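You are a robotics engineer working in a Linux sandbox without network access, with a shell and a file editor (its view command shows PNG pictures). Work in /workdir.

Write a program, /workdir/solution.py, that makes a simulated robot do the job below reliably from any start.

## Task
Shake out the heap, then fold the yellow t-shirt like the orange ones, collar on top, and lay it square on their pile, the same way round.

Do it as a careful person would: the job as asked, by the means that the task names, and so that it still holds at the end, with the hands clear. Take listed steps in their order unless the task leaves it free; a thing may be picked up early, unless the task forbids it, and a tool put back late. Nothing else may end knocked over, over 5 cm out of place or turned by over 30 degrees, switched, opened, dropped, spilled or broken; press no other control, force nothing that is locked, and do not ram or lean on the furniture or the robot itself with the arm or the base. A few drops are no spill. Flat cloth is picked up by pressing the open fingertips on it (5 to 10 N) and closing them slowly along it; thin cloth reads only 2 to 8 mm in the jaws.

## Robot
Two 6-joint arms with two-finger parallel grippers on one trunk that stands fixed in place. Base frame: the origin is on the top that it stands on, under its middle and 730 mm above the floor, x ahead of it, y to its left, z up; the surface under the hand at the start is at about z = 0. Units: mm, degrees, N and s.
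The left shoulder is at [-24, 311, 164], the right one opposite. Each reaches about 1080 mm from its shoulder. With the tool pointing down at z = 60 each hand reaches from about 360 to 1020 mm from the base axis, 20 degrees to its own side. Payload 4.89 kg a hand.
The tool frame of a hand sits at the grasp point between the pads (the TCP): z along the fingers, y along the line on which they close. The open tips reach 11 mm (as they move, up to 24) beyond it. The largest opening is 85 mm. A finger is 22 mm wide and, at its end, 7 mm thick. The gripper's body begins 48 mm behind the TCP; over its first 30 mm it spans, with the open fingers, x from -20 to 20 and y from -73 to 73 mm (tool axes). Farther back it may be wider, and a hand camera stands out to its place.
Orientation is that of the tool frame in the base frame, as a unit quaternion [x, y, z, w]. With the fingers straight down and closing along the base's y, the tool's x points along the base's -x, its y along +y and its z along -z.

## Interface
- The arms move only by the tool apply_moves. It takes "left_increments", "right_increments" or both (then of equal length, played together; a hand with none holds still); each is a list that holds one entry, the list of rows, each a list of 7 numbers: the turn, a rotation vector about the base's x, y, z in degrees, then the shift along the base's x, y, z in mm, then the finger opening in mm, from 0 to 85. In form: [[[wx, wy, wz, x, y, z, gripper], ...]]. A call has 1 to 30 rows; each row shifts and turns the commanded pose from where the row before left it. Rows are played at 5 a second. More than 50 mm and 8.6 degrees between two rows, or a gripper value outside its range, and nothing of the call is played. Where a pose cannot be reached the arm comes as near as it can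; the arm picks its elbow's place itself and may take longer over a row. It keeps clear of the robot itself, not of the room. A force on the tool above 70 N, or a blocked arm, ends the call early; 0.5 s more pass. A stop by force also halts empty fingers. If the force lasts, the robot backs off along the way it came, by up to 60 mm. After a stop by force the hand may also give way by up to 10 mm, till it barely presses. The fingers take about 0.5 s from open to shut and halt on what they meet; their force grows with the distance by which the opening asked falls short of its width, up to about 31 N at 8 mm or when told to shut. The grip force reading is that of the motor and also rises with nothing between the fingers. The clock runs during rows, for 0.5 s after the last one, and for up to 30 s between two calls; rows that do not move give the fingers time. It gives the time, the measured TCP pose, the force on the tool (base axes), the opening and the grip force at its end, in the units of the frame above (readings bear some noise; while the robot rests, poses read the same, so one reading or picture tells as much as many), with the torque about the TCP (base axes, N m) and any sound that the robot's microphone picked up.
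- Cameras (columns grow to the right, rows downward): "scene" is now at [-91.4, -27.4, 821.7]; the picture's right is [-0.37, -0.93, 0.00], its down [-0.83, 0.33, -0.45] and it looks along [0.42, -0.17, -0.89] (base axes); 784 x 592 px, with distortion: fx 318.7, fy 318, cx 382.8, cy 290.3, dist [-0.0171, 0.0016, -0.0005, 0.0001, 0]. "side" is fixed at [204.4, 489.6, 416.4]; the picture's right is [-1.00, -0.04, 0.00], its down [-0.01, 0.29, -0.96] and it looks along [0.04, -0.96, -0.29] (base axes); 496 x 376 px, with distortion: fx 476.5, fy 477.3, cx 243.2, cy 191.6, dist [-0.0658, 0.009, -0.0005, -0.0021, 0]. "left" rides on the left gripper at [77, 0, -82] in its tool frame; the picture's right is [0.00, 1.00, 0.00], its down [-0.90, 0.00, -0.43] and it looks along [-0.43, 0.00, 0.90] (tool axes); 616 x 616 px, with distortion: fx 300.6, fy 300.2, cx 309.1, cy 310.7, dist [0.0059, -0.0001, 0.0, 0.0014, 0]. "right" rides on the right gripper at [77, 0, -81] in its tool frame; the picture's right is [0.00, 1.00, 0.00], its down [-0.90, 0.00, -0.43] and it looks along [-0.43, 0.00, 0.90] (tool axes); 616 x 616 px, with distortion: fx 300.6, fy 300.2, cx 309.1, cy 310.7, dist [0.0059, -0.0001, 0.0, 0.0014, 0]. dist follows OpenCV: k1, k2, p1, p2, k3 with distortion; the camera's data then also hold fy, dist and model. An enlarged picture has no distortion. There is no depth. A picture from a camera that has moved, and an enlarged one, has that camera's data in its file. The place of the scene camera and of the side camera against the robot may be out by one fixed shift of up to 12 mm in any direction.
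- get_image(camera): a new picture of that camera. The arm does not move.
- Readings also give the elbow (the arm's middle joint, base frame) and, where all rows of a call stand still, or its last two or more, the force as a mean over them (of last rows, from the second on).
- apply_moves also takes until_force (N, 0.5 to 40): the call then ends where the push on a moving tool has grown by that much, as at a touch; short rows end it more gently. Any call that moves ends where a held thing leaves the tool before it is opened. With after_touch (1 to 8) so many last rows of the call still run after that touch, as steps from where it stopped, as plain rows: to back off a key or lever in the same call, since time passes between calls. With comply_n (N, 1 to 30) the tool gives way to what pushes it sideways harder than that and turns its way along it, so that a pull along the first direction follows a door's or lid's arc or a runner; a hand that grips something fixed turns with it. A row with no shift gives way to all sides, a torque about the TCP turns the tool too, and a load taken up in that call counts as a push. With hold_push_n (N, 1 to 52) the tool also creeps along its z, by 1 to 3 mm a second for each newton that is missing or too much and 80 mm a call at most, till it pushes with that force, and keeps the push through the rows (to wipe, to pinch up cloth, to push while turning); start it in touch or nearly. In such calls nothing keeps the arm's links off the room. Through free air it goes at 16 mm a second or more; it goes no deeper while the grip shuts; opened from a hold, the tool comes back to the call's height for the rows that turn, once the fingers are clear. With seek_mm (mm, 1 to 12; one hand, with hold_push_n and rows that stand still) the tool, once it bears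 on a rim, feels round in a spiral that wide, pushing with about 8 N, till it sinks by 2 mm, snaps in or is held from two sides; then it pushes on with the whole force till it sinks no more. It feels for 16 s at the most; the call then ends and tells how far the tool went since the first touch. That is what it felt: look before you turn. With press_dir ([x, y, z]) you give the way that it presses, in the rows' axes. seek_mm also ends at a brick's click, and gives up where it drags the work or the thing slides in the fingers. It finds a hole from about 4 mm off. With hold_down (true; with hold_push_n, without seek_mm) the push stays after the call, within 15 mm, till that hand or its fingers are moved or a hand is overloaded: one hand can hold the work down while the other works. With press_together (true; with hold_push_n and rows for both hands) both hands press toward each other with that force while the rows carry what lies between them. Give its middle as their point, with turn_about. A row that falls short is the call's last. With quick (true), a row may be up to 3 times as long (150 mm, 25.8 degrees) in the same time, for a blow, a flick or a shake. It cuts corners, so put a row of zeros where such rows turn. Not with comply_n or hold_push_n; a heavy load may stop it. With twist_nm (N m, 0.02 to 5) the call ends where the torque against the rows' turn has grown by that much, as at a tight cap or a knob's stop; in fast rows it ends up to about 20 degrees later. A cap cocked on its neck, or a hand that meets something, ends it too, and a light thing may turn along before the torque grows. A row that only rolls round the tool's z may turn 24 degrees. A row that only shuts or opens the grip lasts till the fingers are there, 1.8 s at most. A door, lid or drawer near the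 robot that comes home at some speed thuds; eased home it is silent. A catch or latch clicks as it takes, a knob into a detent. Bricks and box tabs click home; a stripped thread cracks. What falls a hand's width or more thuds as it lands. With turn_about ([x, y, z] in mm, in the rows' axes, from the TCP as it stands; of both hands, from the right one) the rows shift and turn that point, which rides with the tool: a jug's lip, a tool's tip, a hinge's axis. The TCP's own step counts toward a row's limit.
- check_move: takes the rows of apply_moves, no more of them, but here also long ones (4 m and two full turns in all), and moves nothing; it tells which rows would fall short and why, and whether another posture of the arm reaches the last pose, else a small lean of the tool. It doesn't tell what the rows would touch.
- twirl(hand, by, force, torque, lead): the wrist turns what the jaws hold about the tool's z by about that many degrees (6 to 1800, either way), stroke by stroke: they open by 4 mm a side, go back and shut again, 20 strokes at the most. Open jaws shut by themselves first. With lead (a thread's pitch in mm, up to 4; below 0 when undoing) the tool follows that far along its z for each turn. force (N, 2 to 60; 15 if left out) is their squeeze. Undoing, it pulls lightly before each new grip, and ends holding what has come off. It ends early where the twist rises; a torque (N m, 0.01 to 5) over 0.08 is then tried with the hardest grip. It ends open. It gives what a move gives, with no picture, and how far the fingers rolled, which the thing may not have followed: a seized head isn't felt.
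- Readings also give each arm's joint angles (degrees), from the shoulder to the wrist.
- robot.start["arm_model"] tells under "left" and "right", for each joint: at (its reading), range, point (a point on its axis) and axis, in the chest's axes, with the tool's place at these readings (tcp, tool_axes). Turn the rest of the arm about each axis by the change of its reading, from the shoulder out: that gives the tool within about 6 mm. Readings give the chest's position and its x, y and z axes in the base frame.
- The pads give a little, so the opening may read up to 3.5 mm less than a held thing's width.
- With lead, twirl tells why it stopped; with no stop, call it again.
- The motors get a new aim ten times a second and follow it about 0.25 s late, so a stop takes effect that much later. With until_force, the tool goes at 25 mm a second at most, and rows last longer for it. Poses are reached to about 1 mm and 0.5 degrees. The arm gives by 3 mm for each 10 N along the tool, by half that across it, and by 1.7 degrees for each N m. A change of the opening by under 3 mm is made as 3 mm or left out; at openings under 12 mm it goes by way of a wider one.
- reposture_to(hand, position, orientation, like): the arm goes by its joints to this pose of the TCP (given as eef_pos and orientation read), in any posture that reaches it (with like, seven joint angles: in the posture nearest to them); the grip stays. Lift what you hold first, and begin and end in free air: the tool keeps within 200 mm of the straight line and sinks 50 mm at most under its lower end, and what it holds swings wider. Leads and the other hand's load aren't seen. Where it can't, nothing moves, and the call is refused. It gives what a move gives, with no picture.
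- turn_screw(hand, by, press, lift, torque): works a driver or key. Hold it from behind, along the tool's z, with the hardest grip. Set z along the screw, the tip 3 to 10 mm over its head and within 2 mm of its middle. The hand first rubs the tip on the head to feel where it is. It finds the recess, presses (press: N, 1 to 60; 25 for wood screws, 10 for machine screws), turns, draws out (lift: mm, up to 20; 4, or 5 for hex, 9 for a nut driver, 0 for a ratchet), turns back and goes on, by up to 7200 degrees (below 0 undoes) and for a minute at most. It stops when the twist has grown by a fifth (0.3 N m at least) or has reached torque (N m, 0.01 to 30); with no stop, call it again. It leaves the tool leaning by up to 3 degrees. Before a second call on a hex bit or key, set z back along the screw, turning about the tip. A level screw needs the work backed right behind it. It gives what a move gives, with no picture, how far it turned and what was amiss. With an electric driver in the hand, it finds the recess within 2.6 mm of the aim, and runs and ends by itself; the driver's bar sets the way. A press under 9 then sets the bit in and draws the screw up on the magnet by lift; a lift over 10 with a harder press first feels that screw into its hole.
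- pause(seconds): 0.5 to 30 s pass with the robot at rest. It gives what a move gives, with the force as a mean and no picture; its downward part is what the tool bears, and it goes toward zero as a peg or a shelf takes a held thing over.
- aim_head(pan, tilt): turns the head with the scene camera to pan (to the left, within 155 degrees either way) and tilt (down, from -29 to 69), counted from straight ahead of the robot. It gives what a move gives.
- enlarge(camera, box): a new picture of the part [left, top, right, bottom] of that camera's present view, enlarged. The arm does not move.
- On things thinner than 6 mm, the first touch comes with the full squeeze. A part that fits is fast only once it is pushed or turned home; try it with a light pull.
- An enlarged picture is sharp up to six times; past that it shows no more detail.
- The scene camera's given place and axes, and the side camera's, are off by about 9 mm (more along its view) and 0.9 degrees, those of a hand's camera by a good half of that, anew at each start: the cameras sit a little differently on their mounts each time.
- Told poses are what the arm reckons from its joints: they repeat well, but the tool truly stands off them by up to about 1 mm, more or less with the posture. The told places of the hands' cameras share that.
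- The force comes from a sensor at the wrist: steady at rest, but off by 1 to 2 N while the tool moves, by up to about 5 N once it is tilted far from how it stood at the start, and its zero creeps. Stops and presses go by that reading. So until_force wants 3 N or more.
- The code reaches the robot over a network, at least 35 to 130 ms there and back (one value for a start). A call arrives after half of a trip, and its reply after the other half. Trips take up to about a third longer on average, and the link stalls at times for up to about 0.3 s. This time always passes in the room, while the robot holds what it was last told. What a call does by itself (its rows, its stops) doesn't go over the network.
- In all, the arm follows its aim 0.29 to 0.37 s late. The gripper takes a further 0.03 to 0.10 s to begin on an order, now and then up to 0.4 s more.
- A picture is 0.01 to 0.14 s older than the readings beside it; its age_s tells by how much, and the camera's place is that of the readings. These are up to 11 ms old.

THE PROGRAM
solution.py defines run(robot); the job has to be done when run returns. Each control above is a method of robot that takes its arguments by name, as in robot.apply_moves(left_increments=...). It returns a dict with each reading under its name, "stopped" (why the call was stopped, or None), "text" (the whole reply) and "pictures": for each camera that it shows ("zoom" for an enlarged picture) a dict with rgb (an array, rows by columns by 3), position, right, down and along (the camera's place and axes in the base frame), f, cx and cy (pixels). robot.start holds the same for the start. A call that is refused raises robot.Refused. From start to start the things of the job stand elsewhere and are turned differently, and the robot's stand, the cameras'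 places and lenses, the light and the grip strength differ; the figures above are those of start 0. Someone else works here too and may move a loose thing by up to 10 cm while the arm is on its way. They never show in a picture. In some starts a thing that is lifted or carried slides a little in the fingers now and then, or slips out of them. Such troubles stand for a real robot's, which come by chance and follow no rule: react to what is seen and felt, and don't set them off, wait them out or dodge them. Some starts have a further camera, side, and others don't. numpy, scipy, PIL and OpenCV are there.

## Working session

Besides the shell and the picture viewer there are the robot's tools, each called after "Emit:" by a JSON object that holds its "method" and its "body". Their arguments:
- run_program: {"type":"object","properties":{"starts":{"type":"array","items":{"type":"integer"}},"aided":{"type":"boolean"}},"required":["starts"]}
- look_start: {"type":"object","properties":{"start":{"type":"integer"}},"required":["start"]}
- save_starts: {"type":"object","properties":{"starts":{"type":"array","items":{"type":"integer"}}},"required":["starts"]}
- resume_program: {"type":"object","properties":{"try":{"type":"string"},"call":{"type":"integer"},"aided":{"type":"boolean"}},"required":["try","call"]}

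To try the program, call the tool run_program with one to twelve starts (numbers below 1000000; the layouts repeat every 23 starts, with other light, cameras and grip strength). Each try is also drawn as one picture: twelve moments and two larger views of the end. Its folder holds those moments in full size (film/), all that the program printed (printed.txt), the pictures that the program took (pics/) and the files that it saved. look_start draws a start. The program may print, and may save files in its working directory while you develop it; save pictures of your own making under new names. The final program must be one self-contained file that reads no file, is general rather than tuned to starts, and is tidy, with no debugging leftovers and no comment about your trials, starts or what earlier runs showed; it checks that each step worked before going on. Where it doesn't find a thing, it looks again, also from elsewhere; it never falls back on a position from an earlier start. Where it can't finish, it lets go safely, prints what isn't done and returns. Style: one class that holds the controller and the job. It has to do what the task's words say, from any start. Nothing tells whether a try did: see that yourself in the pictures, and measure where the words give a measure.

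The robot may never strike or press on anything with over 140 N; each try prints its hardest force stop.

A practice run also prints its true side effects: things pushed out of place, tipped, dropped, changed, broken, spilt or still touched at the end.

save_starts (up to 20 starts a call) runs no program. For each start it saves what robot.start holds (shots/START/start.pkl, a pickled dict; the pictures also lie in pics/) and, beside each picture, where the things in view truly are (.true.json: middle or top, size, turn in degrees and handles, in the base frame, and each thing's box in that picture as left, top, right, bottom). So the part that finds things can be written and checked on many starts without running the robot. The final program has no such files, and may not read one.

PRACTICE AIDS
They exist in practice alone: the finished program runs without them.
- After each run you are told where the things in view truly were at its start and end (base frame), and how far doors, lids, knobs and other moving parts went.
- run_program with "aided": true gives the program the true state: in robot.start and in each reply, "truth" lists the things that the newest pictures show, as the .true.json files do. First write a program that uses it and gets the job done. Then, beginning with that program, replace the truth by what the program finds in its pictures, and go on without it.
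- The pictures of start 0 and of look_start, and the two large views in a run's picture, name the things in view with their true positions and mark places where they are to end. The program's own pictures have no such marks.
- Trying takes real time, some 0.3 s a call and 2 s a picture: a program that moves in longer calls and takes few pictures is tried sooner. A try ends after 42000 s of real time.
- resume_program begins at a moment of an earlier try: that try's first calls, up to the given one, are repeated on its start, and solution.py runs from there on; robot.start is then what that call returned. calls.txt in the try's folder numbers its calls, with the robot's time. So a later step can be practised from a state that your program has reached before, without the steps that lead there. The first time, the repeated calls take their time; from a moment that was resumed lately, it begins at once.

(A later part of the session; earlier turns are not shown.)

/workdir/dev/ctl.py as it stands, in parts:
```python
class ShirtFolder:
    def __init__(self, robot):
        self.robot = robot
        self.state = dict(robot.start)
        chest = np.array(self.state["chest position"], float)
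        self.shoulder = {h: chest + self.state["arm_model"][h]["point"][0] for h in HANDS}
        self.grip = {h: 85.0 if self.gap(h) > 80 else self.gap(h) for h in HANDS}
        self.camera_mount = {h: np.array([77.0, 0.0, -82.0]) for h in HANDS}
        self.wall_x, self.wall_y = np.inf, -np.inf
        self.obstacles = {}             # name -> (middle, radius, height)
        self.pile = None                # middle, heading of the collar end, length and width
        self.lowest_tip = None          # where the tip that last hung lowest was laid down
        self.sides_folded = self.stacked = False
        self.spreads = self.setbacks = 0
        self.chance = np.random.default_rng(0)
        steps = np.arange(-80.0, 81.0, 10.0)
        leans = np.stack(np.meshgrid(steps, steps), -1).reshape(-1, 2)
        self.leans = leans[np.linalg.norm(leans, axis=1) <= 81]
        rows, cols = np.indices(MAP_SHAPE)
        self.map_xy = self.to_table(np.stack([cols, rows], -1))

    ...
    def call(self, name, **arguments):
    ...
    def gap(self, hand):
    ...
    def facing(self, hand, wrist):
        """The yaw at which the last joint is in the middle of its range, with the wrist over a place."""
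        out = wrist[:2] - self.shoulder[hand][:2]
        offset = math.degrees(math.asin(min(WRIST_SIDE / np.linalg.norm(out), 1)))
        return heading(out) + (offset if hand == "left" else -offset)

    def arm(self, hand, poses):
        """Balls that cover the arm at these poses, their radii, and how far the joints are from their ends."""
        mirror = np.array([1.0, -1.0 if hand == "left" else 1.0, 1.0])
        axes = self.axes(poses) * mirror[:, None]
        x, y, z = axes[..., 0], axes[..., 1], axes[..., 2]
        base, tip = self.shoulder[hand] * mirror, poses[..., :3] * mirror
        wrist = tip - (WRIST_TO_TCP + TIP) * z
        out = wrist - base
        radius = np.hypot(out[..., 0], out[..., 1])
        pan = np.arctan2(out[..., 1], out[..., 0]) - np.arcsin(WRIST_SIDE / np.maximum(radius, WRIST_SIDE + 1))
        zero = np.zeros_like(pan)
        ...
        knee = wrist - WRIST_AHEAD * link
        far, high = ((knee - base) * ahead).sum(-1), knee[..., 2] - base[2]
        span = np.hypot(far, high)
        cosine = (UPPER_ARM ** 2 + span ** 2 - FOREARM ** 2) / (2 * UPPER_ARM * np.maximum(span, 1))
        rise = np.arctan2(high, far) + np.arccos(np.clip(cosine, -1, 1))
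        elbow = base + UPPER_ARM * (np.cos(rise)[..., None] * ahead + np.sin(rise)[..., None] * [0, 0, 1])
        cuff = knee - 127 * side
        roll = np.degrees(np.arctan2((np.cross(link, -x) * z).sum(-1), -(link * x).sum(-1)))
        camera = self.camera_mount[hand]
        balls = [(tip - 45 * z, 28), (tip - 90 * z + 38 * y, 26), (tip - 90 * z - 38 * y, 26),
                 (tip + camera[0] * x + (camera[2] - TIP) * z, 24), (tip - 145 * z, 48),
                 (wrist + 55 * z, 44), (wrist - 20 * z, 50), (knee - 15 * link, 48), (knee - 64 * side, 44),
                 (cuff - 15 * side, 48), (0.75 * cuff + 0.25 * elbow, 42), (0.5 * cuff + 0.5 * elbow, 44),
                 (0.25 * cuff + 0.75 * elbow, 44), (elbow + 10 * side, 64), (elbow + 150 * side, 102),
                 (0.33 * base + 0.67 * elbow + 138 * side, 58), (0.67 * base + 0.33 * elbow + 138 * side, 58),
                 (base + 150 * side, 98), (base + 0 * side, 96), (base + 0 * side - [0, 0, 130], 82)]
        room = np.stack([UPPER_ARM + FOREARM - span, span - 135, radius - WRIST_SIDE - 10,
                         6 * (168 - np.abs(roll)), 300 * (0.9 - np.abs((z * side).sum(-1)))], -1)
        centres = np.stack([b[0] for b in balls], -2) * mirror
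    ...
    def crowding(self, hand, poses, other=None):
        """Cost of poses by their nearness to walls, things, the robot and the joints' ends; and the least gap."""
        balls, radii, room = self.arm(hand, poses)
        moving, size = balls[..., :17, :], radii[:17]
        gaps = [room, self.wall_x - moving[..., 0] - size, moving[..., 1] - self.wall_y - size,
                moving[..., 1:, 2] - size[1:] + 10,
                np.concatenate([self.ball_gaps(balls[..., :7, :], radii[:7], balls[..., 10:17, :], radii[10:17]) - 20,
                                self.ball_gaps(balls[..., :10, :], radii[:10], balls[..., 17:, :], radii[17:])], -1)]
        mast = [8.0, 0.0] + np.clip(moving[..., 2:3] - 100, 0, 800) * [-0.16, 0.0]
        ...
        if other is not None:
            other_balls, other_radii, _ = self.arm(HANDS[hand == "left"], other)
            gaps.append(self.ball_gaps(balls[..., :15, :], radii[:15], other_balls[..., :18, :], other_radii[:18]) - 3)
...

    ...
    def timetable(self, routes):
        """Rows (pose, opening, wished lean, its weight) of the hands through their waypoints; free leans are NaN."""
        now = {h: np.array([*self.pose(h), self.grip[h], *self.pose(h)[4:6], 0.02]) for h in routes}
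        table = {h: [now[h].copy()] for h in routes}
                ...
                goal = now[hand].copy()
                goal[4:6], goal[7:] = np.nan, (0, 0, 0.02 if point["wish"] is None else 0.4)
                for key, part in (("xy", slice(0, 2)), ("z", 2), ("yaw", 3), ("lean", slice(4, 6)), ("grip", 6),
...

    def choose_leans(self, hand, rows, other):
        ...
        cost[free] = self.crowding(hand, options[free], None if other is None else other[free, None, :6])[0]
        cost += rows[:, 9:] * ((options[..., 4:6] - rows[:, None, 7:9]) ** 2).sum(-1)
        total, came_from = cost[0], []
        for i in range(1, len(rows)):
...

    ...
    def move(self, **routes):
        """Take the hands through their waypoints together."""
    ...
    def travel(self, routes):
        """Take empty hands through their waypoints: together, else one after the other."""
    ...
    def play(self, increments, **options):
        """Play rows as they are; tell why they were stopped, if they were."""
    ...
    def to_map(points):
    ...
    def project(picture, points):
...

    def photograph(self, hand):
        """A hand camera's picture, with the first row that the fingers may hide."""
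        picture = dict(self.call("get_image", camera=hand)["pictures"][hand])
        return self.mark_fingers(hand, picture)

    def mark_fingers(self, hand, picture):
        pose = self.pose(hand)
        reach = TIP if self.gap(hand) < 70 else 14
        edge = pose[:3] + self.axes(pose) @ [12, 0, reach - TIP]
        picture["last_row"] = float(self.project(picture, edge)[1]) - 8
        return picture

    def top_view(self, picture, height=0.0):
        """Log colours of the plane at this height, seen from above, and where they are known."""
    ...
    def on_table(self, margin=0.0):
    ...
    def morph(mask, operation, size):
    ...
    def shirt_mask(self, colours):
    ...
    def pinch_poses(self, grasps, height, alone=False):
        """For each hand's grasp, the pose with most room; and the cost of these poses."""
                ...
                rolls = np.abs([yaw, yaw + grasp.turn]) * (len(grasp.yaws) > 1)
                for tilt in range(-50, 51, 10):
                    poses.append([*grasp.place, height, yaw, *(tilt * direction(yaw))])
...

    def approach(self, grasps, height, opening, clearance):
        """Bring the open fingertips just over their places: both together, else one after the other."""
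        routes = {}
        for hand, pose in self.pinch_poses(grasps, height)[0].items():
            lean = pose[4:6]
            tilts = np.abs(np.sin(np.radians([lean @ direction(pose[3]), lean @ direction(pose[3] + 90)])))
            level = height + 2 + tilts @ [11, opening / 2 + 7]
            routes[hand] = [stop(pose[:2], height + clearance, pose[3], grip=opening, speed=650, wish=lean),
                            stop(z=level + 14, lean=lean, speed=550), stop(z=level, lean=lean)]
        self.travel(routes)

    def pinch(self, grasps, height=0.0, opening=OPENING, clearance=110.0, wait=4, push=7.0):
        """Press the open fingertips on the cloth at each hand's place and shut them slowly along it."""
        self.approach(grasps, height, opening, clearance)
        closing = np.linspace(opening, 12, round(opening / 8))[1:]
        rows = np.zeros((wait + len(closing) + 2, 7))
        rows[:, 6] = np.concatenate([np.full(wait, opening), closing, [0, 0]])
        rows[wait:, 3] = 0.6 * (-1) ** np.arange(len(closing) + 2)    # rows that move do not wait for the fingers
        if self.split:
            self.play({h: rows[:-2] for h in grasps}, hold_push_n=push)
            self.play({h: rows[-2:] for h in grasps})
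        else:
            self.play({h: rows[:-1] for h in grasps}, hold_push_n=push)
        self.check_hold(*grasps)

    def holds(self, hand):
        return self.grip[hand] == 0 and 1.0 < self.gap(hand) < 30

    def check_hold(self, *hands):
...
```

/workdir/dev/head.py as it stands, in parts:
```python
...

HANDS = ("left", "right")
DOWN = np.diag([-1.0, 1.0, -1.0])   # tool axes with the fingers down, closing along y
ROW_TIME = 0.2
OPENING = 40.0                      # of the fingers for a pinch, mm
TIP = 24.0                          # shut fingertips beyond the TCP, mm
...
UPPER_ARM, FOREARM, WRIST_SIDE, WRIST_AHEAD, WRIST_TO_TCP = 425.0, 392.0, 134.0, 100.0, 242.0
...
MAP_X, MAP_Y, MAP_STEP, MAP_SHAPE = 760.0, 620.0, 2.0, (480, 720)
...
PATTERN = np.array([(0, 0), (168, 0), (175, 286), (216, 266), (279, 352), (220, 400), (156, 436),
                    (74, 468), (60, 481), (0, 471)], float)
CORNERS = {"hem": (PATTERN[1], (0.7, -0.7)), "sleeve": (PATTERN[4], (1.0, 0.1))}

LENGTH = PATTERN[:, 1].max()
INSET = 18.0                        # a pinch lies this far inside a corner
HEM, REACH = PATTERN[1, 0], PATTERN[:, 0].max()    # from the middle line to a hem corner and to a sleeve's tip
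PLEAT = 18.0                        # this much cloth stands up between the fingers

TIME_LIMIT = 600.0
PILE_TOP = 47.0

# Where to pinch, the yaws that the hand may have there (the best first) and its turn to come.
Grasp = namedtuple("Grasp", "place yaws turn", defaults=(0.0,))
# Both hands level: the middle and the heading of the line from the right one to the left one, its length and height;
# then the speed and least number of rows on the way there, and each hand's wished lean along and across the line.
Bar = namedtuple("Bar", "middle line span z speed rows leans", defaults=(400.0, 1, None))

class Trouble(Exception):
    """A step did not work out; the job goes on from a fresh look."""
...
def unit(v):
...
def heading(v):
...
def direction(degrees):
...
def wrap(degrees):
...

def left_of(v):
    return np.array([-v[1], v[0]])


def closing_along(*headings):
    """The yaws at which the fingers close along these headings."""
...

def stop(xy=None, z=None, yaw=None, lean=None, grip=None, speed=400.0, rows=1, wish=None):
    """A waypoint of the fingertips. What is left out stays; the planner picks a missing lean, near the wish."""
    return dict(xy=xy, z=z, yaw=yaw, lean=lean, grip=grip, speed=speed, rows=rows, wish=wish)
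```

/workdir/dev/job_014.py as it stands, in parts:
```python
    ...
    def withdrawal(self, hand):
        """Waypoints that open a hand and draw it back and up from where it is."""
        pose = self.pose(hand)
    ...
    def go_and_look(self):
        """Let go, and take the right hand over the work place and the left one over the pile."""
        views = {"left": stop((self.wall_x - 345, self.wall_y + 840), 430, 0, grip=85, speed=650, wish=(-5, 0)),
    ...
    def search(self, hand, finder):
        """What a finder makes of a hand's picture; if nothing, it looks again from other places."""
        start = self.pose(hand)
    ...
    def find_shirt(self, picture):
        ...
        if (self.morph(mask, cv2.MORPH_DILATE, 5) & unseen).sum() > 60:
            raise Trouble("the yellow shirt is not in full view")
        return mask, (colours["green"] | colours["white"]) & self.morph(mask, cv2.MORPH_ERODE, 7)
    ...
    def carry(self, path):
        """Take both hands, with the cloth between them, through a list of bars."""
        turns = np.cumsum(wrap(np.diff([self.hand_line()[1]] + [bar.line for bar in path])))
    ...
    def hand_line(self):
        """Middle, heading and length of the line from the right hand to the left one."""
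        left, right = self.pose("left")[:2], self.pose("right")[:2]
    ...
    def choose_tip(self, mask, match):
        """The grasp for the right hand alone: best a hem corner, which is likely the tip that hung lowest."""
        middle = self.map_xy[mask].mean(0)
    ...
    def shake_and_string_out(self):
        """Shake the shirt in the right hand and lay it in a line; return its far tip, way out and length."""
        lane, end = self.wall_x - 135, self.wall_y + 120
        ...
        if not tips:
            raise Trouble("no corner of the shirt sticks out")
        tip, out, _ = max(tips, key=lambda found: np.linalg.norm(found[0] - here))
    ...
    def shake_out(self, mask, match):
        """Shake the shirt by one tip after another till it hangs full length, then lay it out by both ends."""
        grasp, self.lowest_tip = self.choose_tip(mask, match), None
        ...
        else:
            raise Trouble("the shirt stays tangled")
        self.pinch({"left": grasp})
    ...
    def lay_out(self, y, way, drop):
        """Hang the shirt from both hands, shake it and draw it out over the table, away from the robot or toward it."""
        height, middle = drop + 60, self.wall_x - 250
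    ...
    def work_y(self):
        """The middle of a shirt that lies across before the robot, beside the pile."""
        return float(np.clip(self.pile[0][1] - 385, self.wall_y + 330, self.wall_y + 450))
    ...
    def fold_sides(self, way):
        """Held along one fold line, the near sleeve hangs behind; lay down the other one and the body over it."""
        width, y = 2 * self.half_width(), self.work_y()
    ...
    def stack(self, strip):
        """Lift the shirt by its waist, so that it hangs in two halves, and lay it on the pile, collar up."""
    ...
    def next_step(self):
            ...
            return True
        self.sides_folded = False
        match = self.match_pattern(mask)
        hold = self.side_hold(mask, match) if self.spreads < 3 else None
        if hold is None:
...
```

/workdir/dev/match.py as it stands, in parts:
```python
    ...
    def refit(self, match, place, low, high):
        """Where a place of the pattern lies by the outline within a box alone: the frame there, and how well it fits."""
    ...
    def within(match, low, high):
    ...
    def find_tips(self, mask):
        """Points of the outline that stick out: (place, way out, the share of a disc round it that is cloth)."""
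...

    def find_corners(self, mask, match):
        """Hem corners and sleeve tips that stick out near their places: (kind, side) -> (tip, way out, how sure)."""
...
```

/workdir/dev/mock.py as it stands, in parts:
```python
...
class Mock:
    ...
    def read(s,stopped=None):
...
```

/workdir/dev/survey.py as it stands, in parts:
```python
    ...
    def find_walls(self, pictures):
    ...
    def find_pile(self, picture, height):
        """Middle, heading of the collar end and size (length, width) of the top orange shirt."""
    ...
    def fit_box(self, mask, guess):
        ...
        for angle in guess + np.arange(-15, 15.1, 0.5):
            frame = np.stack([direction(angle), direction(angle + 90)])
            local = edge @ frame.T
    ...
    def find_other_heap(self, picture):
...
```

View /workdir/tmp/m1.png

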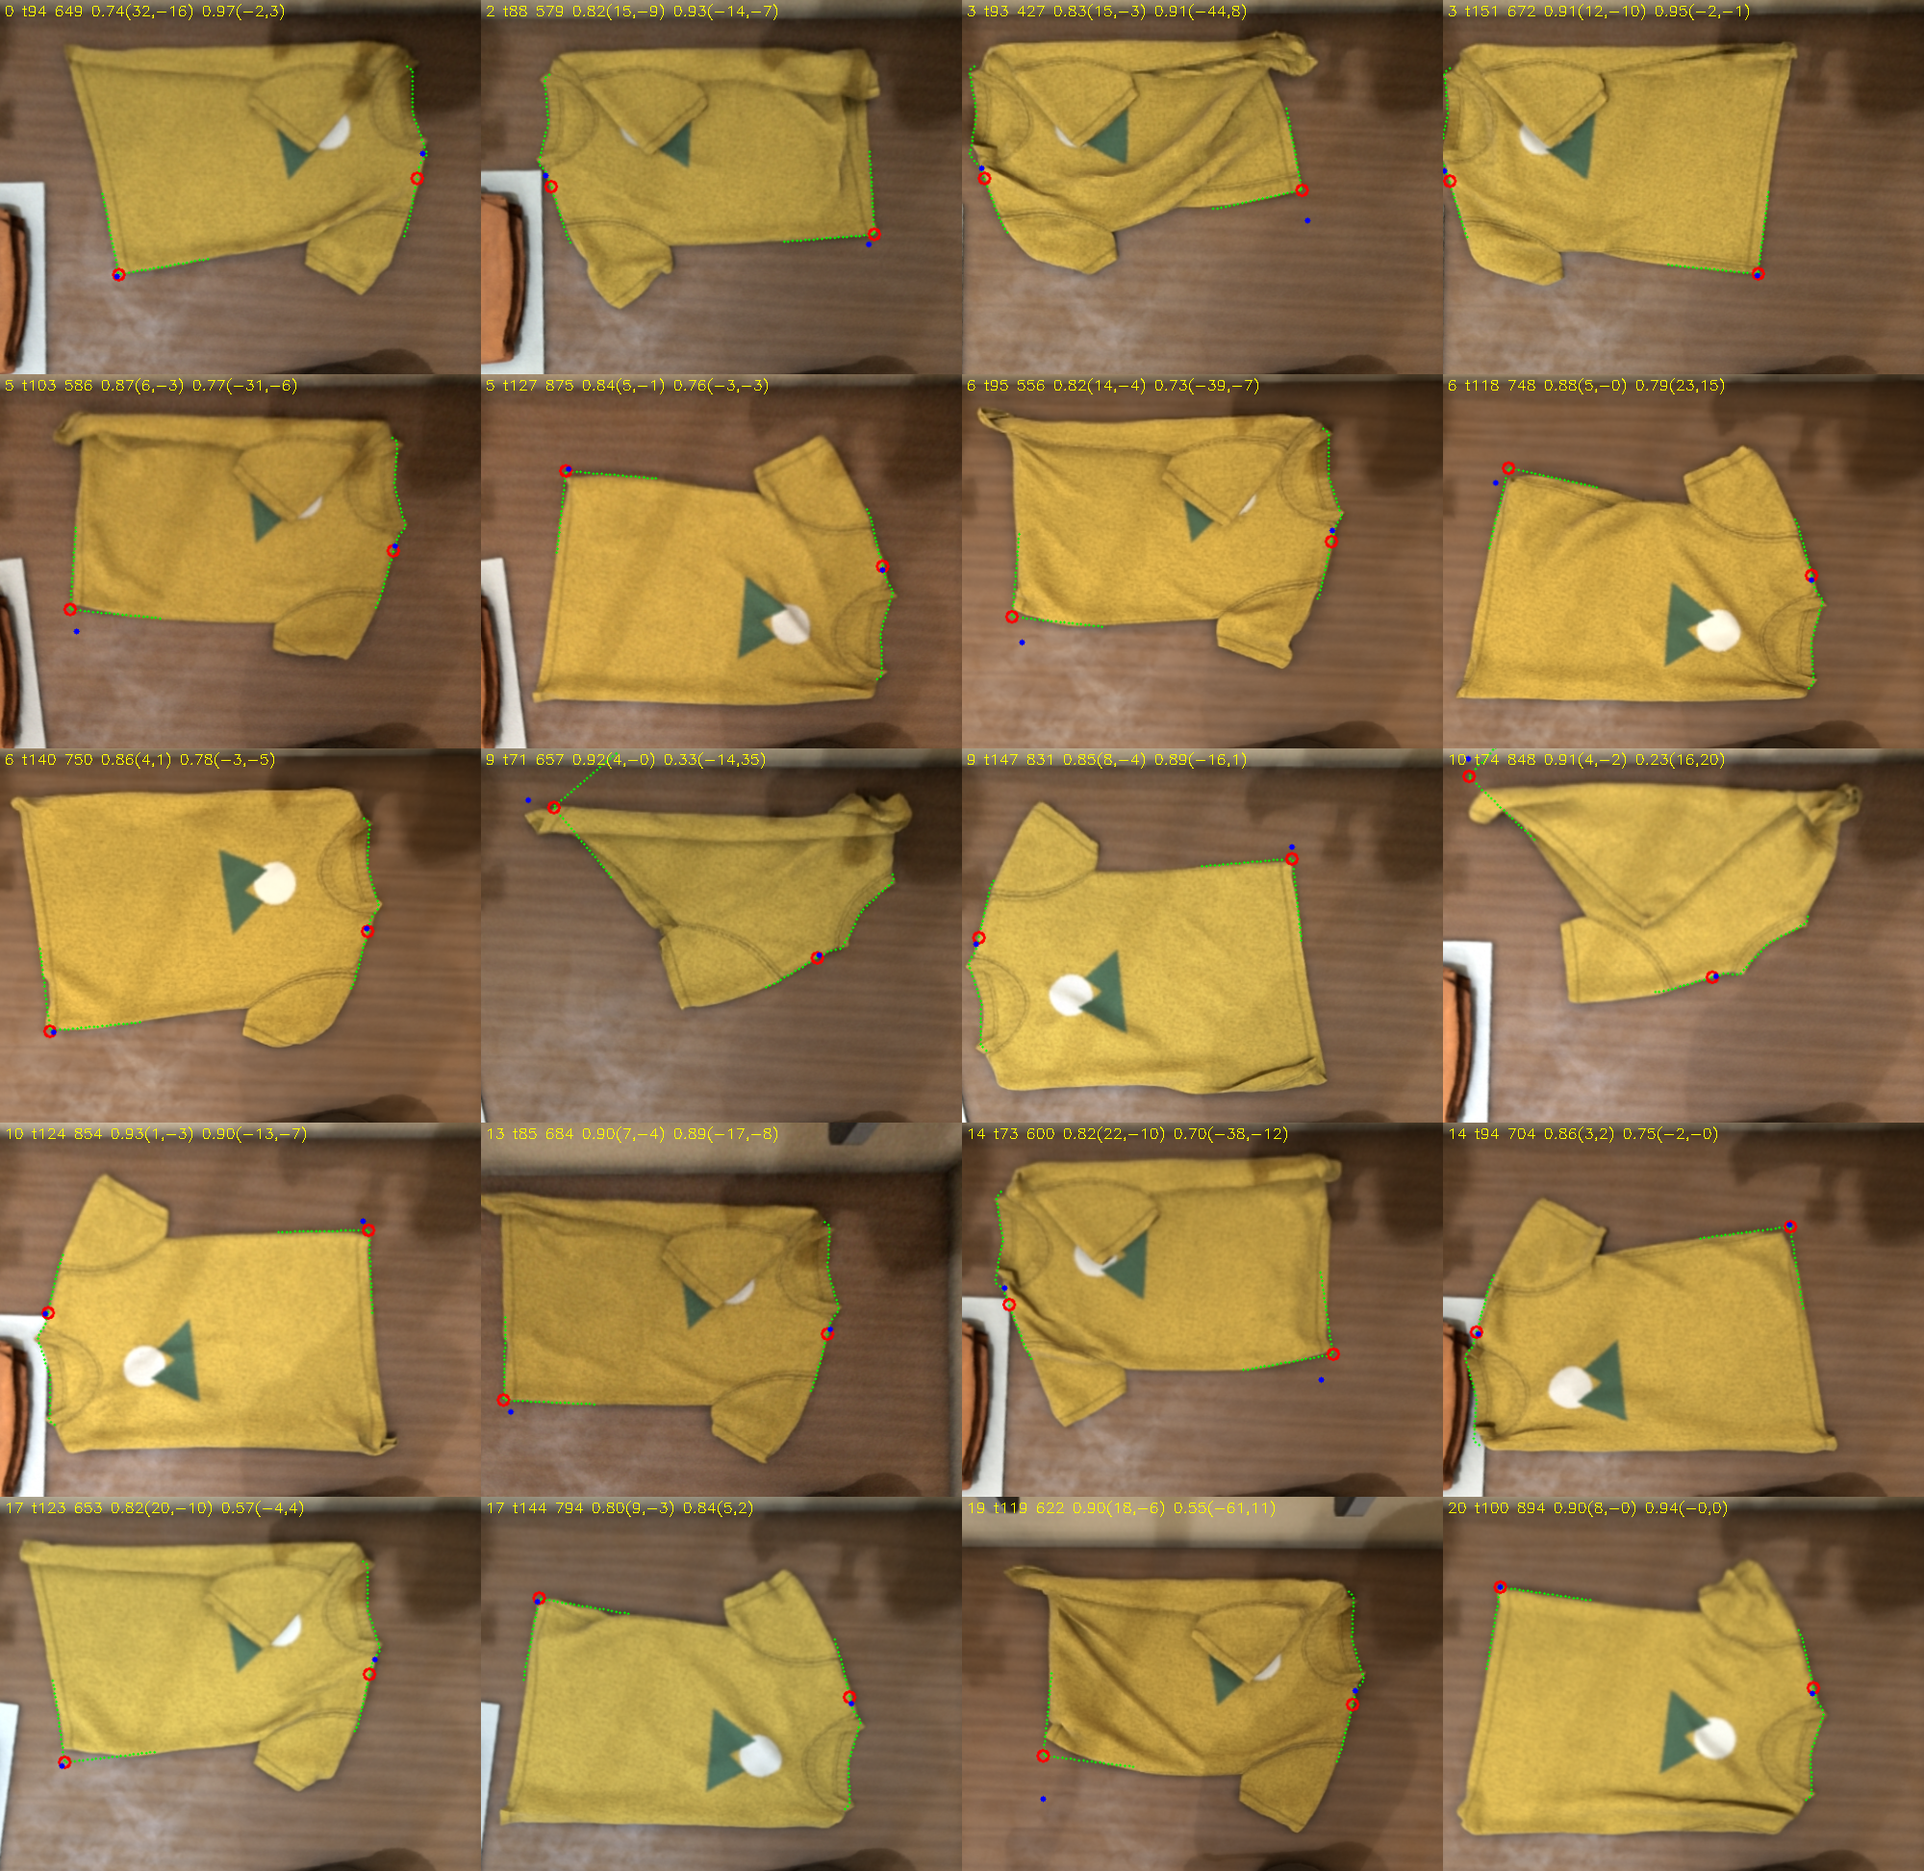

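```bash
cd /workdir; python3 - <<'EOF'
import re
def sub(path,old,new,count=1):
    s=open(path).read(); assert old in s,(path,old[:60]); open(path,'w').write(s.replace(old,new,count))
H='/workdir/dev/head.py'; C='/workdir/dev/ctl.py'; M='/workdir/dev/match.py'
sub(H,'''CORNERS = {"hem": (PATTERN[1], (0.7, -0.7)), "sleeve": (PATTERN[4], (1.0, 0.1))}

''','')
sub(H,'''TIME_LIMIT = 600.0
PILE_TOP = 47.0
''','''PILE_TOP = 47.0
ROLL = 158.0                        # the last joint is kept this near to its middle
TIME_LIMIT = 620.0
''')
sub(H,'''# Where to pinch, the yaws that the hand may have there (the best first) and its turn to come.
Grasp = namedtuple("Grasp", "place yaws turn", defaults=(0.0,))''','''# Where to pinch, the yaws that the hand may have there (the best first), its turn to come and the tilts it may have.
Grasp = namedtuple("Grasp", "place yaws turn tilts", defaults=(0.0, range(-50, 51, 10)))''')
sub(H,'''# then the speed and least number of rows on the way there, and each hand's wished lean along and across the line.
Bar = namedtuple("Bar", "middle line span z speed rows leans", defaults=(400.0, 1, None))''','''# the speed and least number of rows on the way there; how much the hands should lean inward and forward, if it matters.
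Bar = namedtuple("Bar", "middle line span z speed rows inward forward", defaults=(400.0, 1, None, 0.0))''')
sub(H,'''def stop(xy=None, z=None, yaw=None, lean=None, grip=None, speed=400.0, rows=1, wish=None):
    """A waypoint of the fingertips. What is left out stays; the planner picks a missing lean, near the wish."""
    return dict(xy=xy, z=z, yaw=yaw, lean=lean, grip=grip, speed=speed, rows=rows, wish=wish)''','''def stop(xy=None, z=None, yaw=None, lean=None, grip=None, speed=400.0, rows=1, wish=None, firm=0.0):
    """A waypoint of the fingertips; what is left out stays.

    The planner picks a missing lean near the wish, and firm holds it there about the line on which the fingers close.
    """
    return dict(xy=xy, z=z, yaw=yaw, lean=lean, grip=grip, speed=speed, rows=rows, wish=wish, firm=firm)''')
sub(H,'''HANDS = ("left", "right")
''','''HANDS = ("left", "right")
SIDE = {"left": 1, "right": -1}
OTHER = {"left": "right", "right": "left"}
''')
s=open(C).read()
s=s.replace('HANDS[hand == "left"]','OTHER[hand]')
s=s.replace('''        self.camera_mount = {h: np.array([77.0, 0.0, -82.0]) for h in HANDS}
''','''        self.camera_error = {h: np.zeros(2) for h in HANDS}     # of what it sees on the table, at yaw 0
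''')
s=s.replace('''        camera = self.camera_mount[hand]
''','').replace('(tip + camera[0] * x + (camera[2] - TIP) * z, 24)','(tip + 77 * x - 106 * z, 24)')
s=s.replace('''        self.sides_folded = self.stacked = False
        self.spreads = self.setbacks = 0
''','''        self.sides_folded = False
        self.repeats = self.setbacks = 0
''')
s=s.replace('(offset if hand == "left" else -offset)','SIDE[hand] * offset').replace('np.array([1.0, -1.0 if hand == "left" else 1.0, 1.0])','np.array([1.0, -SIDE[hand], 1.0])')
s=s.replace('''"""Rows (pose, opening, wished lean, its weight) of the hands through their waypoints; free leans are NaN."""''','''"""Rows (pose, opening, wished lean, its weights) of the hands through their waypoints; free leans are NaN."""''')
s=s.replace('*self.pose(h)[4:6], 0.02]) for h in routes}','*self.pose(h)[4:6], 0.02, routes[h][0]["firm"]]) for h in routes}')
s=s.replace('(0, 0, 0.02 if point["wish"] is None else 0.4)','(0, 0, 0.02 if point["wish"] is None else 0.4, point["firm"])')
s=s.replace('''        cost += rows[:, 9:] * ((options[..., 4:6] - rows[:, None, 7:9]) ** 2).sum(-1)
''','''        off = options[..., 4:6] - rows[:, None, 7:9]
        sideways = (off * np.array([direction(yaw) for yaw in rows[:, 3]])[:, None]).sum(-1)
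        cost += rows[:, 9:10] * (off ** 2).sum(-1) + rows[:, 10:] * sideways ** 2
''')
a=s.index('    def photograph'); b=s.index('    def top_view')
s=s[:a]+'''    def photograph(self, hand):
        """A hand camera's picture, with the first row that the fingers may hide."""
        picture = dict(self.call("get_image", camera=hand)["pictures"][hand])
        pose = self.pose(hand)
        edge = pose[:3] + self.axes(pose) @ [12, 0, 0 if self.gap(hand) < 70 else -10]
        picture["last_row"] = float(self.project(picture, edge)[1]) - 8
        picture["position"] = picture["position"] - [*(self.camera_error[hand] @ turned(pose[3])), 0]
        return picture

'''+s[b:]
s=s.replace('for tilt in range(-50, 51, 10):','for tilt in grasp.tilts:')
a=s.index('    def approach'); b=s.index('    def holds')
s=s[:a]+'''    def approach(self, grasps, height, opening, clearance):
        """Bring the open fingertips just over their places: both together, else one after the other."""
        routes = {}
        for hand, pose in self.pinch_poses(grasps, height)[0].items():
            lean = pose[4:6]
            level = height + 2 + 11 * math.sin(math.radians(np.linalg.norm(lean)))
            routes[hand] = [stop(pose[:2], height + clearance, pose[3], grip=opening, speed=650, wish=lean),
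                            stop(z=level + 14, lean=lean, speed=550), stop(z=level, lean=lean)]
        self.travel(routes)

    def over_pile(self, place):
        return np.linalg.norm(place - self.pile[0]) < 165

    def pinch(self, grasps, height=0.0, opening=OPENING, clearance=110.0, push=7.0):
        """Press the open fingertips on the cloth at each hand's place and shut them slowly along it."""
        if any(self.over_pile(grasp.place) for grasp in grasps.values()):
            height = PILE_TOP + 20
        self.approach(grasps, height, opening, clearance)
        wait = 4 + round(height / 3.5)
        closing = np.linspace(opening, 12, round(opening / 8))[1:]
        rows = np.zeros((wait + len(closing) + 2, 7))
        rows[:, 6] = np.concatenate([np.full(wait, opening), closing, [0, 0]])
        rows[wait:, 3] = 0.6 * (-1) ** np.arange(len(closing) + 2)    # rows that move do not wait for the fingers
        self.play({h: rows[:-1] for h in grasps}, hold_push_n=push)
        self.check_hold(*grasps)

'''+s[b:]
open(C,'w').write(s)
sub(H,'''def left_of(v):
    return np.array([-v[1], v[0]])
''','''def turned(degrees):
    """The rows ahead and left of a frame with this heading."""
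    return np.stack([direction(degrees), direction(degrees + 90)])
''')
s=open(M).read(); a=s.index('    def find_corners')
s=s[:a]+'''    def find_hem_corner(self, mask, match, side):
        """The tip that sticks out where the hem corner of this side belongs: (place, way out, how sure), or None."""
        origin, axes = match["frame"]
        corner = np.array([side * HEM, 0.0])
        seen = max(match["fits"][self.within(match, corner - 90, corner + 90)].mean(), 0.6)
        outward = unit([side, -1]) @ axes
        tips = [(tip, out, seen - np.linalg.norm(tip - origin - corner @ axes) / 260 - 0.15 * (1 - out @ outward))
                for tip, out, _ in self.find_tips(mask)]
        return max((tip for tip in tips if tip[2] > 0.1), key=lambda tip: tip[2], default=None)
'''
open(M,'w').write(s)
sub('/workdir/dev/survey.py','frame = np.stack([direction(angle), direction(angle + 90)])','frame = turned(angle)')
EOF
grep -n "left_of\|mark_fingers\|camera_mount" dev/*.py | grep -v "_0\|_old\|lib0\|e[1-6].py"
cat > dev/job.py <<'EOF'

    # ---------------------------------------------------------------- looking

    def withdrawal(self, hand):
        """Waypoints that open a hand and draw it back and up from where it is."""
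        pose = self.pose(hand)
        if pose[2] > 200 and self.grip[hand] > 0:
            return [stop(lean=pose[4:6])] * 3
        back = pose[:3] - 25 * self.axes(pose)[:, 2]
        return [stop(lean=pose[4:6], grip=max(self.grip[hand], 34.0), rows=2), stop(back[:2], back[2] + 15, wish=pose[4:6]),
                stop(z=max(back[2] + 70, 140), speed=550)]

    def aside(self, hand):
        """A waypoint out of the other hand's way."""
        return stop((self.wall_x - 330, self.wall_y + 1030) if hand == "left" else (self.wall_x - 230, self.wall_y + 250),
                    430, 0, speed=600)

    def go_and_look(self):
        """Let go, and take the right hand over the work place and the left one over the pile."""
        over_pile = self.pile[0] + [60, 0] if self.pile else (self.wall_x - 345, self.wall_y + 840)
        views = {"left": stop(over_pile, 430, 0, grip=85, speed=650, wish=(0, 0)),
                 "right": stop((self.wall_x - 250, self.wall_y + 400), 450, 0, grip=85, speed=650, wish=(0, 0))}
        busy = any(self.pose(h)[2] < 200 or self.grip[h] == 0 for h in HANDS)
        try:
            self.move(**{h: self.withdrawal(h) * busy + [views[h]] for h in HANDS})
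        except NoWay:
            self.travel({h: self.withdrawal(h) for h in HANDS})
            self.travel({h: [views[h]] for h in HANDS})

    def search(self, finder, *hands):
        """What a finder makes of a hand's picture; if nothing, it looks again from other places."""
        starts = {h: self.pose(h) for h in hands}
        for shift, hand in itertools.product((None, (-50, -70, 60), (-70, 70, 60), (30, 0, 80)), hands):
            try:
                if shift:
                    place = starts[hand][:3] + np.multiply(shift, [1, SIDE[hand], 1])
                    self.move(**{hand: [stop(place[:2], place[2], wish=(shift[0] / 5, 0))]})
                return finder(self.photograph(hand))
            except Trouble as trouble:
                reason = trouble
        raise reason

    def find_shirt(self, picture, height):
        """Masks of the shirt and of its motif."""
        colours = self.colours(picture, height)
        mask = self.shirt_mask(colours)
        unseen = ~colours["known"] & self.on_table(4)
        if (self.morph(mask, cv2.MORPH_DILATE, 5) & unseen).sum() > 60:
            raise Trouble("the yellow shirt is not in full view")
        return mask, (colours["green"] | colours["white"]) & self.morph(mask, cv2.MORPH_ERODE, 7)

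    def locate_pile(self):
        def finder(picture):
            self.find_other_heap(picture)
            return self.find_pile(picture)

        self.pile = self.search(finder, "left", "right")
        self.obstacles["pile"] = (self.pile[0], 145.0, PILE_TOP)

    def align_camera(self, hand):
        """Look at the pile from two opposite sides: half the difference is what the camera sits off."""
        middles, first = [], self.facing(hand, self.pile[0]) - 90
        for yaw in (first, first + 180):
            self.travel({OTHER[hand]: [self.aside(OTHER[hand])],
                         hand: [stop(self.pile[0] + 30 * direction(yaw), 440, yaw, grip=85, speed=650, wish=(0, 0))]})
            middles.append(self.find_pile(self.photograph(hand))[0])
        error = turned(first) @ (middles[0] - middles[1]) / 2
        if np.linalg.norm(error) < 16:
            self.camera_error[hand] = error

    def survey(self):
        """Find the walls and the pile, and align the hands' cameras on it."""
        self.find_walls([self.robot.start["pictures"][h] for h in HANDS])
        self.go_and_look()
        self.locate_pile()
        for hand in HANDS:
            with contextlib.suppress(Trouble):
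                self.align_camera(hand)

    # ---------------------------------------------------------------- carrying with both hands

    def hand_line(self):
        """Middle, heading and length of the line from the right hand to the left one."""
        left, right = self.pose("left")[:2], self.pose("right")[:2]
        return (left + right) / 2, heading(left - right), np.linalg.norm(left - right)

    def follow(self, hand, path, line, yaw, tilt):
        """A hand's poses at the bars of a path, from a yaw and an inward tilt on a line; and the turn that it lacks."""
        poses, lacks, side = [], [], SIDE[hand]
        for bar, turn in zip(path, np.cumsum(wrap(np.diff([line] + [bar.line for bar in path])))):
            place = bar.middle + side * bar.span / 2 * direction(bar.line)
            lean = [-side * (tilt + (bar.inward or 0)), -bar.forward] @ turned(bar.line)
            facing = self.facing(hand, place - (WRIST_TO_TCP + TIP) * np.sin(np.radians(lean)))
            poses.append([*place, bar.z, np.clip(yaw + turn, facing - ROLL, facing + ROLL), *lean])
            lacks.append(yaw + turn - poses[-1][3])
        return np.array(poses), np.array(lacks)

    def carry(self, path):
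        """Take both hands, with the cloth between them, through a list of bars."""
        line, routes = self.hand_line()[1], {}
        for hand in HANDS:
            now = self.pose(hand)
            tilt = 0.0 if path[0].inward is None else -SIDE[hand] * now[4:6] @ direction(line)
            routes[hand] = [stop(pose[:2], bar.z, pose[3], speed=bar.speed, rows=bar.rows,
                                 **({} if bar.inward is None else dict(wish=pose[4:6], firm=0.0 if bar.forward else 5.0)))
                            for bar, pose in zip(path, self.follow(hand, path, line, now[3], tilt)[0])]
        self.move(**routes)
        self.check_hold(*HANDS)

    def hang(self, middle, height):
        """Lift the shirt with both hands side by side and pull it taut between them; return their span."""
        start, line, span = self.hand_line()
        turn = wrap(90 - line)
        self.carry([Bar(start + part * (middle - start), line + part * turn, span - 15, 100 + math.sqrt(part) * (height - 100), 500)
                    for part in np.linspace(0, 1, 2 + int(abs(turn) / 30))])
        rows = np.zeros((20, 7))
        for _ in range(2):
            rows[:, 4] = min(5.0, (600 - self.hand_line()[2]) / 40)
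            if self.play({"left": rows, "right": -rows}, until_force=3.5) or self.hand_line()[2] > 590:
                break
        self.check_hold(*HANDS)
        return self.hand_line()[2] - 12

    # ---------------------------------------------------------------- shaking out

    @staticmethod
    def corner_grasp(tip, out):
        return Grasp(tip - INSET * out, closing_along(heading(out) + 90, heading(out)))

    def choose_tip(self, mask, match):
        """The grasp for the right hand alone: best a hem corner, which is likely the tip that hung lowest."""
        cloth = self.map_xy[self.morph(mask, cv2.MORPH_ERODE, 5)]
        middle = cloth[np.linalg.norm(cloth - cloth.mean(0), axis=1).argmin()]
        options = [(tip, out, 3 * fill - np.linalg.norm(tip - middle) / 400) for tip, out, fill in self.find_tips(mask)]
        if self.lowest_tip is not None:
            options = [(tip, out, cost - (np.linalg.norm(tip - self.lowest_tip) < 70)) for tip, out, cost in options]
        if match and match["score"] > 450:
            corners = filter(None, (self.find_hem_corner(mask, match, side) for side in (-1, 1)))
            options += [(tip, out, -1.6 * sure) for tip, out, sure in corners]
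        grasps = [(cost, self.corner_grasp(tip, out)) for tip, out, cost in options if np.linalg.norm(tip - self.pile[0]) > 200]
        grasps.append((3.0, Grasp(middle, closing_along(0, 90))))
        return min(grasps, key=lambda option: option[0] + 0.3 * self.setbacks * self.chance.random()
                   + self.pinch_poses({"right": option[1]}, 0.0, alone=True)[1] / 4000)[1]

    def shake_and_string_out(self):
        """Shake the shirt in the right hand and lay it in a line; return its far tip, way out and length."""
        lane, end = self.wall_x - 135, self.wall_y + 120
        route = [stop(z=480 if self.over_pile(self.pose("right")[:2]) else 170), stop((lane - 70, end + 350), 590, speed=550)]
        route += [stop(z=z, speed=700) for z in (590, 480, 480, 590, 590, 480, 480, 590)]
        route += [stop((lane - 10, end + 540), 585, speed=450), stop(rows=2), stop((lane, end + 440), 470),
                  stop((lane, end + 70), 70, speed=450), stop((lane, end), 30, speed=350)]
        watch = stop((self.wall_x - 230, end + 480), 400, 0, grip=85, speed=600)
        self.move(right=route, left=[self.aside("left")] * (len(route) - 2) + [watch])
        self.check_hold("right")
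        mask = self.shirt_mask(self.colours(self.photograph("left"), 6.0))
        here = self.pose("right")[:2]
        tips = self.find_tips(mask)
        if not tips:
            raise Trouble("no corner of the shirt sticks out")
        tip, out, _ = max(tips, key=lambda found: np.linalg.norm(found[0] - here))
        return tip, out, np.linalg.norm(tip - here)

    def shake_out(self, mask, match):
        """Shake the shirt by one tip after another till it hangs full length, then lay it out by both ends."""
        grasp, self.lowest_tip = self.choose_tip(mask, match), None
        if grasp.place[1] > self.pose("left")[1] - 200:
            self.move(left=[self.aside("left")])
        for enough in (485, 485, 460, 420):
            self.pinch({"right": grasp}, clearance=150.0)
            tip, out, length = self.shake_and_string_out()
            grasp = self.corner_grasp(tip, out)
            if length > enough:
                break
            self.move(right=self.withdrawal("right"), left=[self.aside("left")])
        else:
            raise Trouble("the shirt stays tangled")
        self.pinch({"left": grasp})
        self.lay_out(self.wall_y + 410, 1, 330.0)
        self.lowest_tip = self.pose("left")[:2]

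    def lay_out(self, y, way, drop):
        """Hang the shirt from both hands, shake it and draw it out over the table, away from the robot or toward it."""
        height, middle = drop + 60, max(self.wall_x - 250, 300)
        span = self.hang(np.array([middle, y]), height)
        near, far = max(self.wall_x - 450, 205), self.wall_x - 70
        first, last = (near, far)[::way]
        path = [(middle, height + dz, 700, 1) for dz in (0, -90, -90, 0, 0)]
        path += [(first, height, 350, 1), (first, min(far - near + 20, drop + 25), 250, 3),
                 (last - 50 * way, 70, 330, 1), (last, 20, 250, 1)]
        self.carry([Bar(np.array([x, y]), 90.0, span, z, speed, rows) for x, z, speed, rows in path])

    # ---------------------------------------------------------------- folding

    def fold_lines(self):
        """From the shirt's middle line to its side folds, at the shoulder and at the hem; they widen when carried."""
        half = float(np.clip(self.pile[2][1] / 2 - 8, 90, 98))
        return half, half - self.taper

    def work_y(self):
        """The middle of a shirt that lies across before the robot, beside the pile."""
        return float(np.clip(self.pile[0][1] - 415, self.wall_y + 320, self.wall_y + 430))

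    def edge_point(self, mask, place, out):
        """A place just inside the cloth's edge on the line through a place, going outward."""
        points = place + np.outer(np.arange(-30.0, 31.0), out)
        cols, rows = np.clip(np.rint(self.to_map(points)).astype(int), 0, np.subtract(MAP_SHAPE[::-1], 1)).T
        return (points[np.flatnonzero(mask[rows, cols]).max()] if mask[rows, cols].any() else place) - 16 * out

    def side_grasps(self, mask, match, side):
        """Grasps at the shoulder and the hem of one side, whether both are on its fold line, and how sure that is."""
        origin, axes = match["frame"]
        at_shoulder, at_hem = self.fold_lines()
        place = np.array([side * at_shoulder, np.interp(at_shoulder, *PATTERN[7:4:-1].T)])
        (shoulder, local), shoulder_fit = self.refit(match, place, (-70 * side, 425), (170 * side, 490))
        if shoulder_fit < 0.66:
            return None
        shoulder = self.edge_point(mask, shoulder, local[1])
        (corner, local), hem_fit = self.refit(match, np.array([side * HEM, 0.0]), (50 * side, -5), (180 * side, 130))
        hem = self.edge_point(mask, corner - side * (HEM - at_hem) * local[0], -local[1])
        across = heading(axes[0])
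        if hem_fit > 0.68 and 395 < np.linalg.norm(shoulder - hem) < 470 and local[0] @ axes[0] > 0.95:
            closings = closing_along(*(across + skew for skew in (0, -10, 10, -20, 20)))
            return Grasp(shoulder, closings), Grasp(hem, closings), True, shoulder_fit + hem_fit + 1
        corner = self.find_hem_corner(mask, match, side)
        closings = closing_along(*(across + skew for skew in (0, -20, 20, -50, 50, 90)))
        return corner and (Grasp(shoulder, closings), self.corner_grasp(*corner[:2]), False, shoulder_fit + corner[2])

    def side_hold(self, mask, match):
        """The best hold of one side of the shirt, if a side lies free."""
        best, most = None, 0.0
        for side in (-1, 1):
            found = self.side_grasps(mask, match, side)
            for shoulder_hand in HANDS if found else ():
                grasps, (on_line, sure) = {shoulder_hand: found[0], OTHER[shoulder_hand]: found[1]}, found[2:]
                turn = wrap(90 - heading(grasps["left"].place - grasps["right"].place))
                if abs(turn) > 120 or any(self.over_pile(grasp.place) for grasp in grasps.values()):
                    continue
                grasps = {h: grasps[h]._replace(turn=turn) for h in HANDS}
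                merit = sure - self.pinch_poses(grasps, 0.0)[1] / 6000
                if merit > most:
                    outward = side * direction(heading(match["frame"][1][0]) + turn)
                    best, most = Hold(grasps, on_line, 1 if outward[0] > 0 else -1, shoulder_hand), merit
        return best

    def fold_sides(self, hold):
        """Held along one fold line, the near sleeve hangs behind; lay down the other one and the body over it."""
        way, y = hold.way, self.work_y()
        halves = dict(zip((hold.shoulder_hand, OTHER[hold.shoulder_hand]), self.fold_lines()))
        half = max(halves.values())
        crease = self.wall_x - np.clip(self.wall_x - 415, 85, 130) - (2 * half if way < 0 else 0)
        drop, back = REACH + half - PLEAT, 2 * half + 15
        first = back - (REACH - half) - 15
        span = self.hang(np.array([crease - way * (first - 10), y]), drop + 25)
        routes = {}
        for hand in HANDS:
            turning = 2 * halves[hand] - PLEAT - self.z_depth
            lower = 2 * (half - halves[hand])
            path = [(first, drop + 10 - lower, 200, 1), (back, turning, 200, 1), (back, turning, 200, 2),
                    (back - 60, turning - 35, 200, 1)]
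            routes[hand] = [stop((crease - way * behind, y + SIDE[hand] * span / 2), z, speed=speed, rows=rows)
                            for behind, z, speed, rows in path + self.last_of_fold(turning)]
        self.sides_folded = True
        self.move(**routes)
        self.check_hold(*HANDS)
EOF
sed -n '/def fold_sides/,/def find_strip/p' dev/job_014.py
```

```text
    def fold_sides(self, way):
        """Held along one fold line, the near sleeve hangs behind; lay down the other one and the body over it."""
        width, y = 2 * self.half_width(), self.work_y()
        crease = self.wall_x - 95 - (width if way < 0 else 0)
        drop = REACH + width / 2 - PLEAT
        turning = width - PLEAT - self.z_depth
        back = width + self.z_back
        first = np.array([crease - way * (back - (drop - turning) - 25), y])
        span = self.hang(first, drop + 25)
        path = [(back - (drop - turning) - 15, drop + 10, 200, 1), (back, turning, self.z_speed, 1), (back, turning, 200, 2),
                (back - 60, turning - 35, self.z_speed, 1), (PLEAT + 45, 62, self.z_speed, 1), (PLEAT + 4, 14, 150, 1)]
        self.sides_folded = True
        self.carry([Bar(np.array([crease - way * behind, y]), 90.0, span, z, speed, rows) for behind, z, speed, rows in path])

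    def find_strip(self, mask, motif):
```

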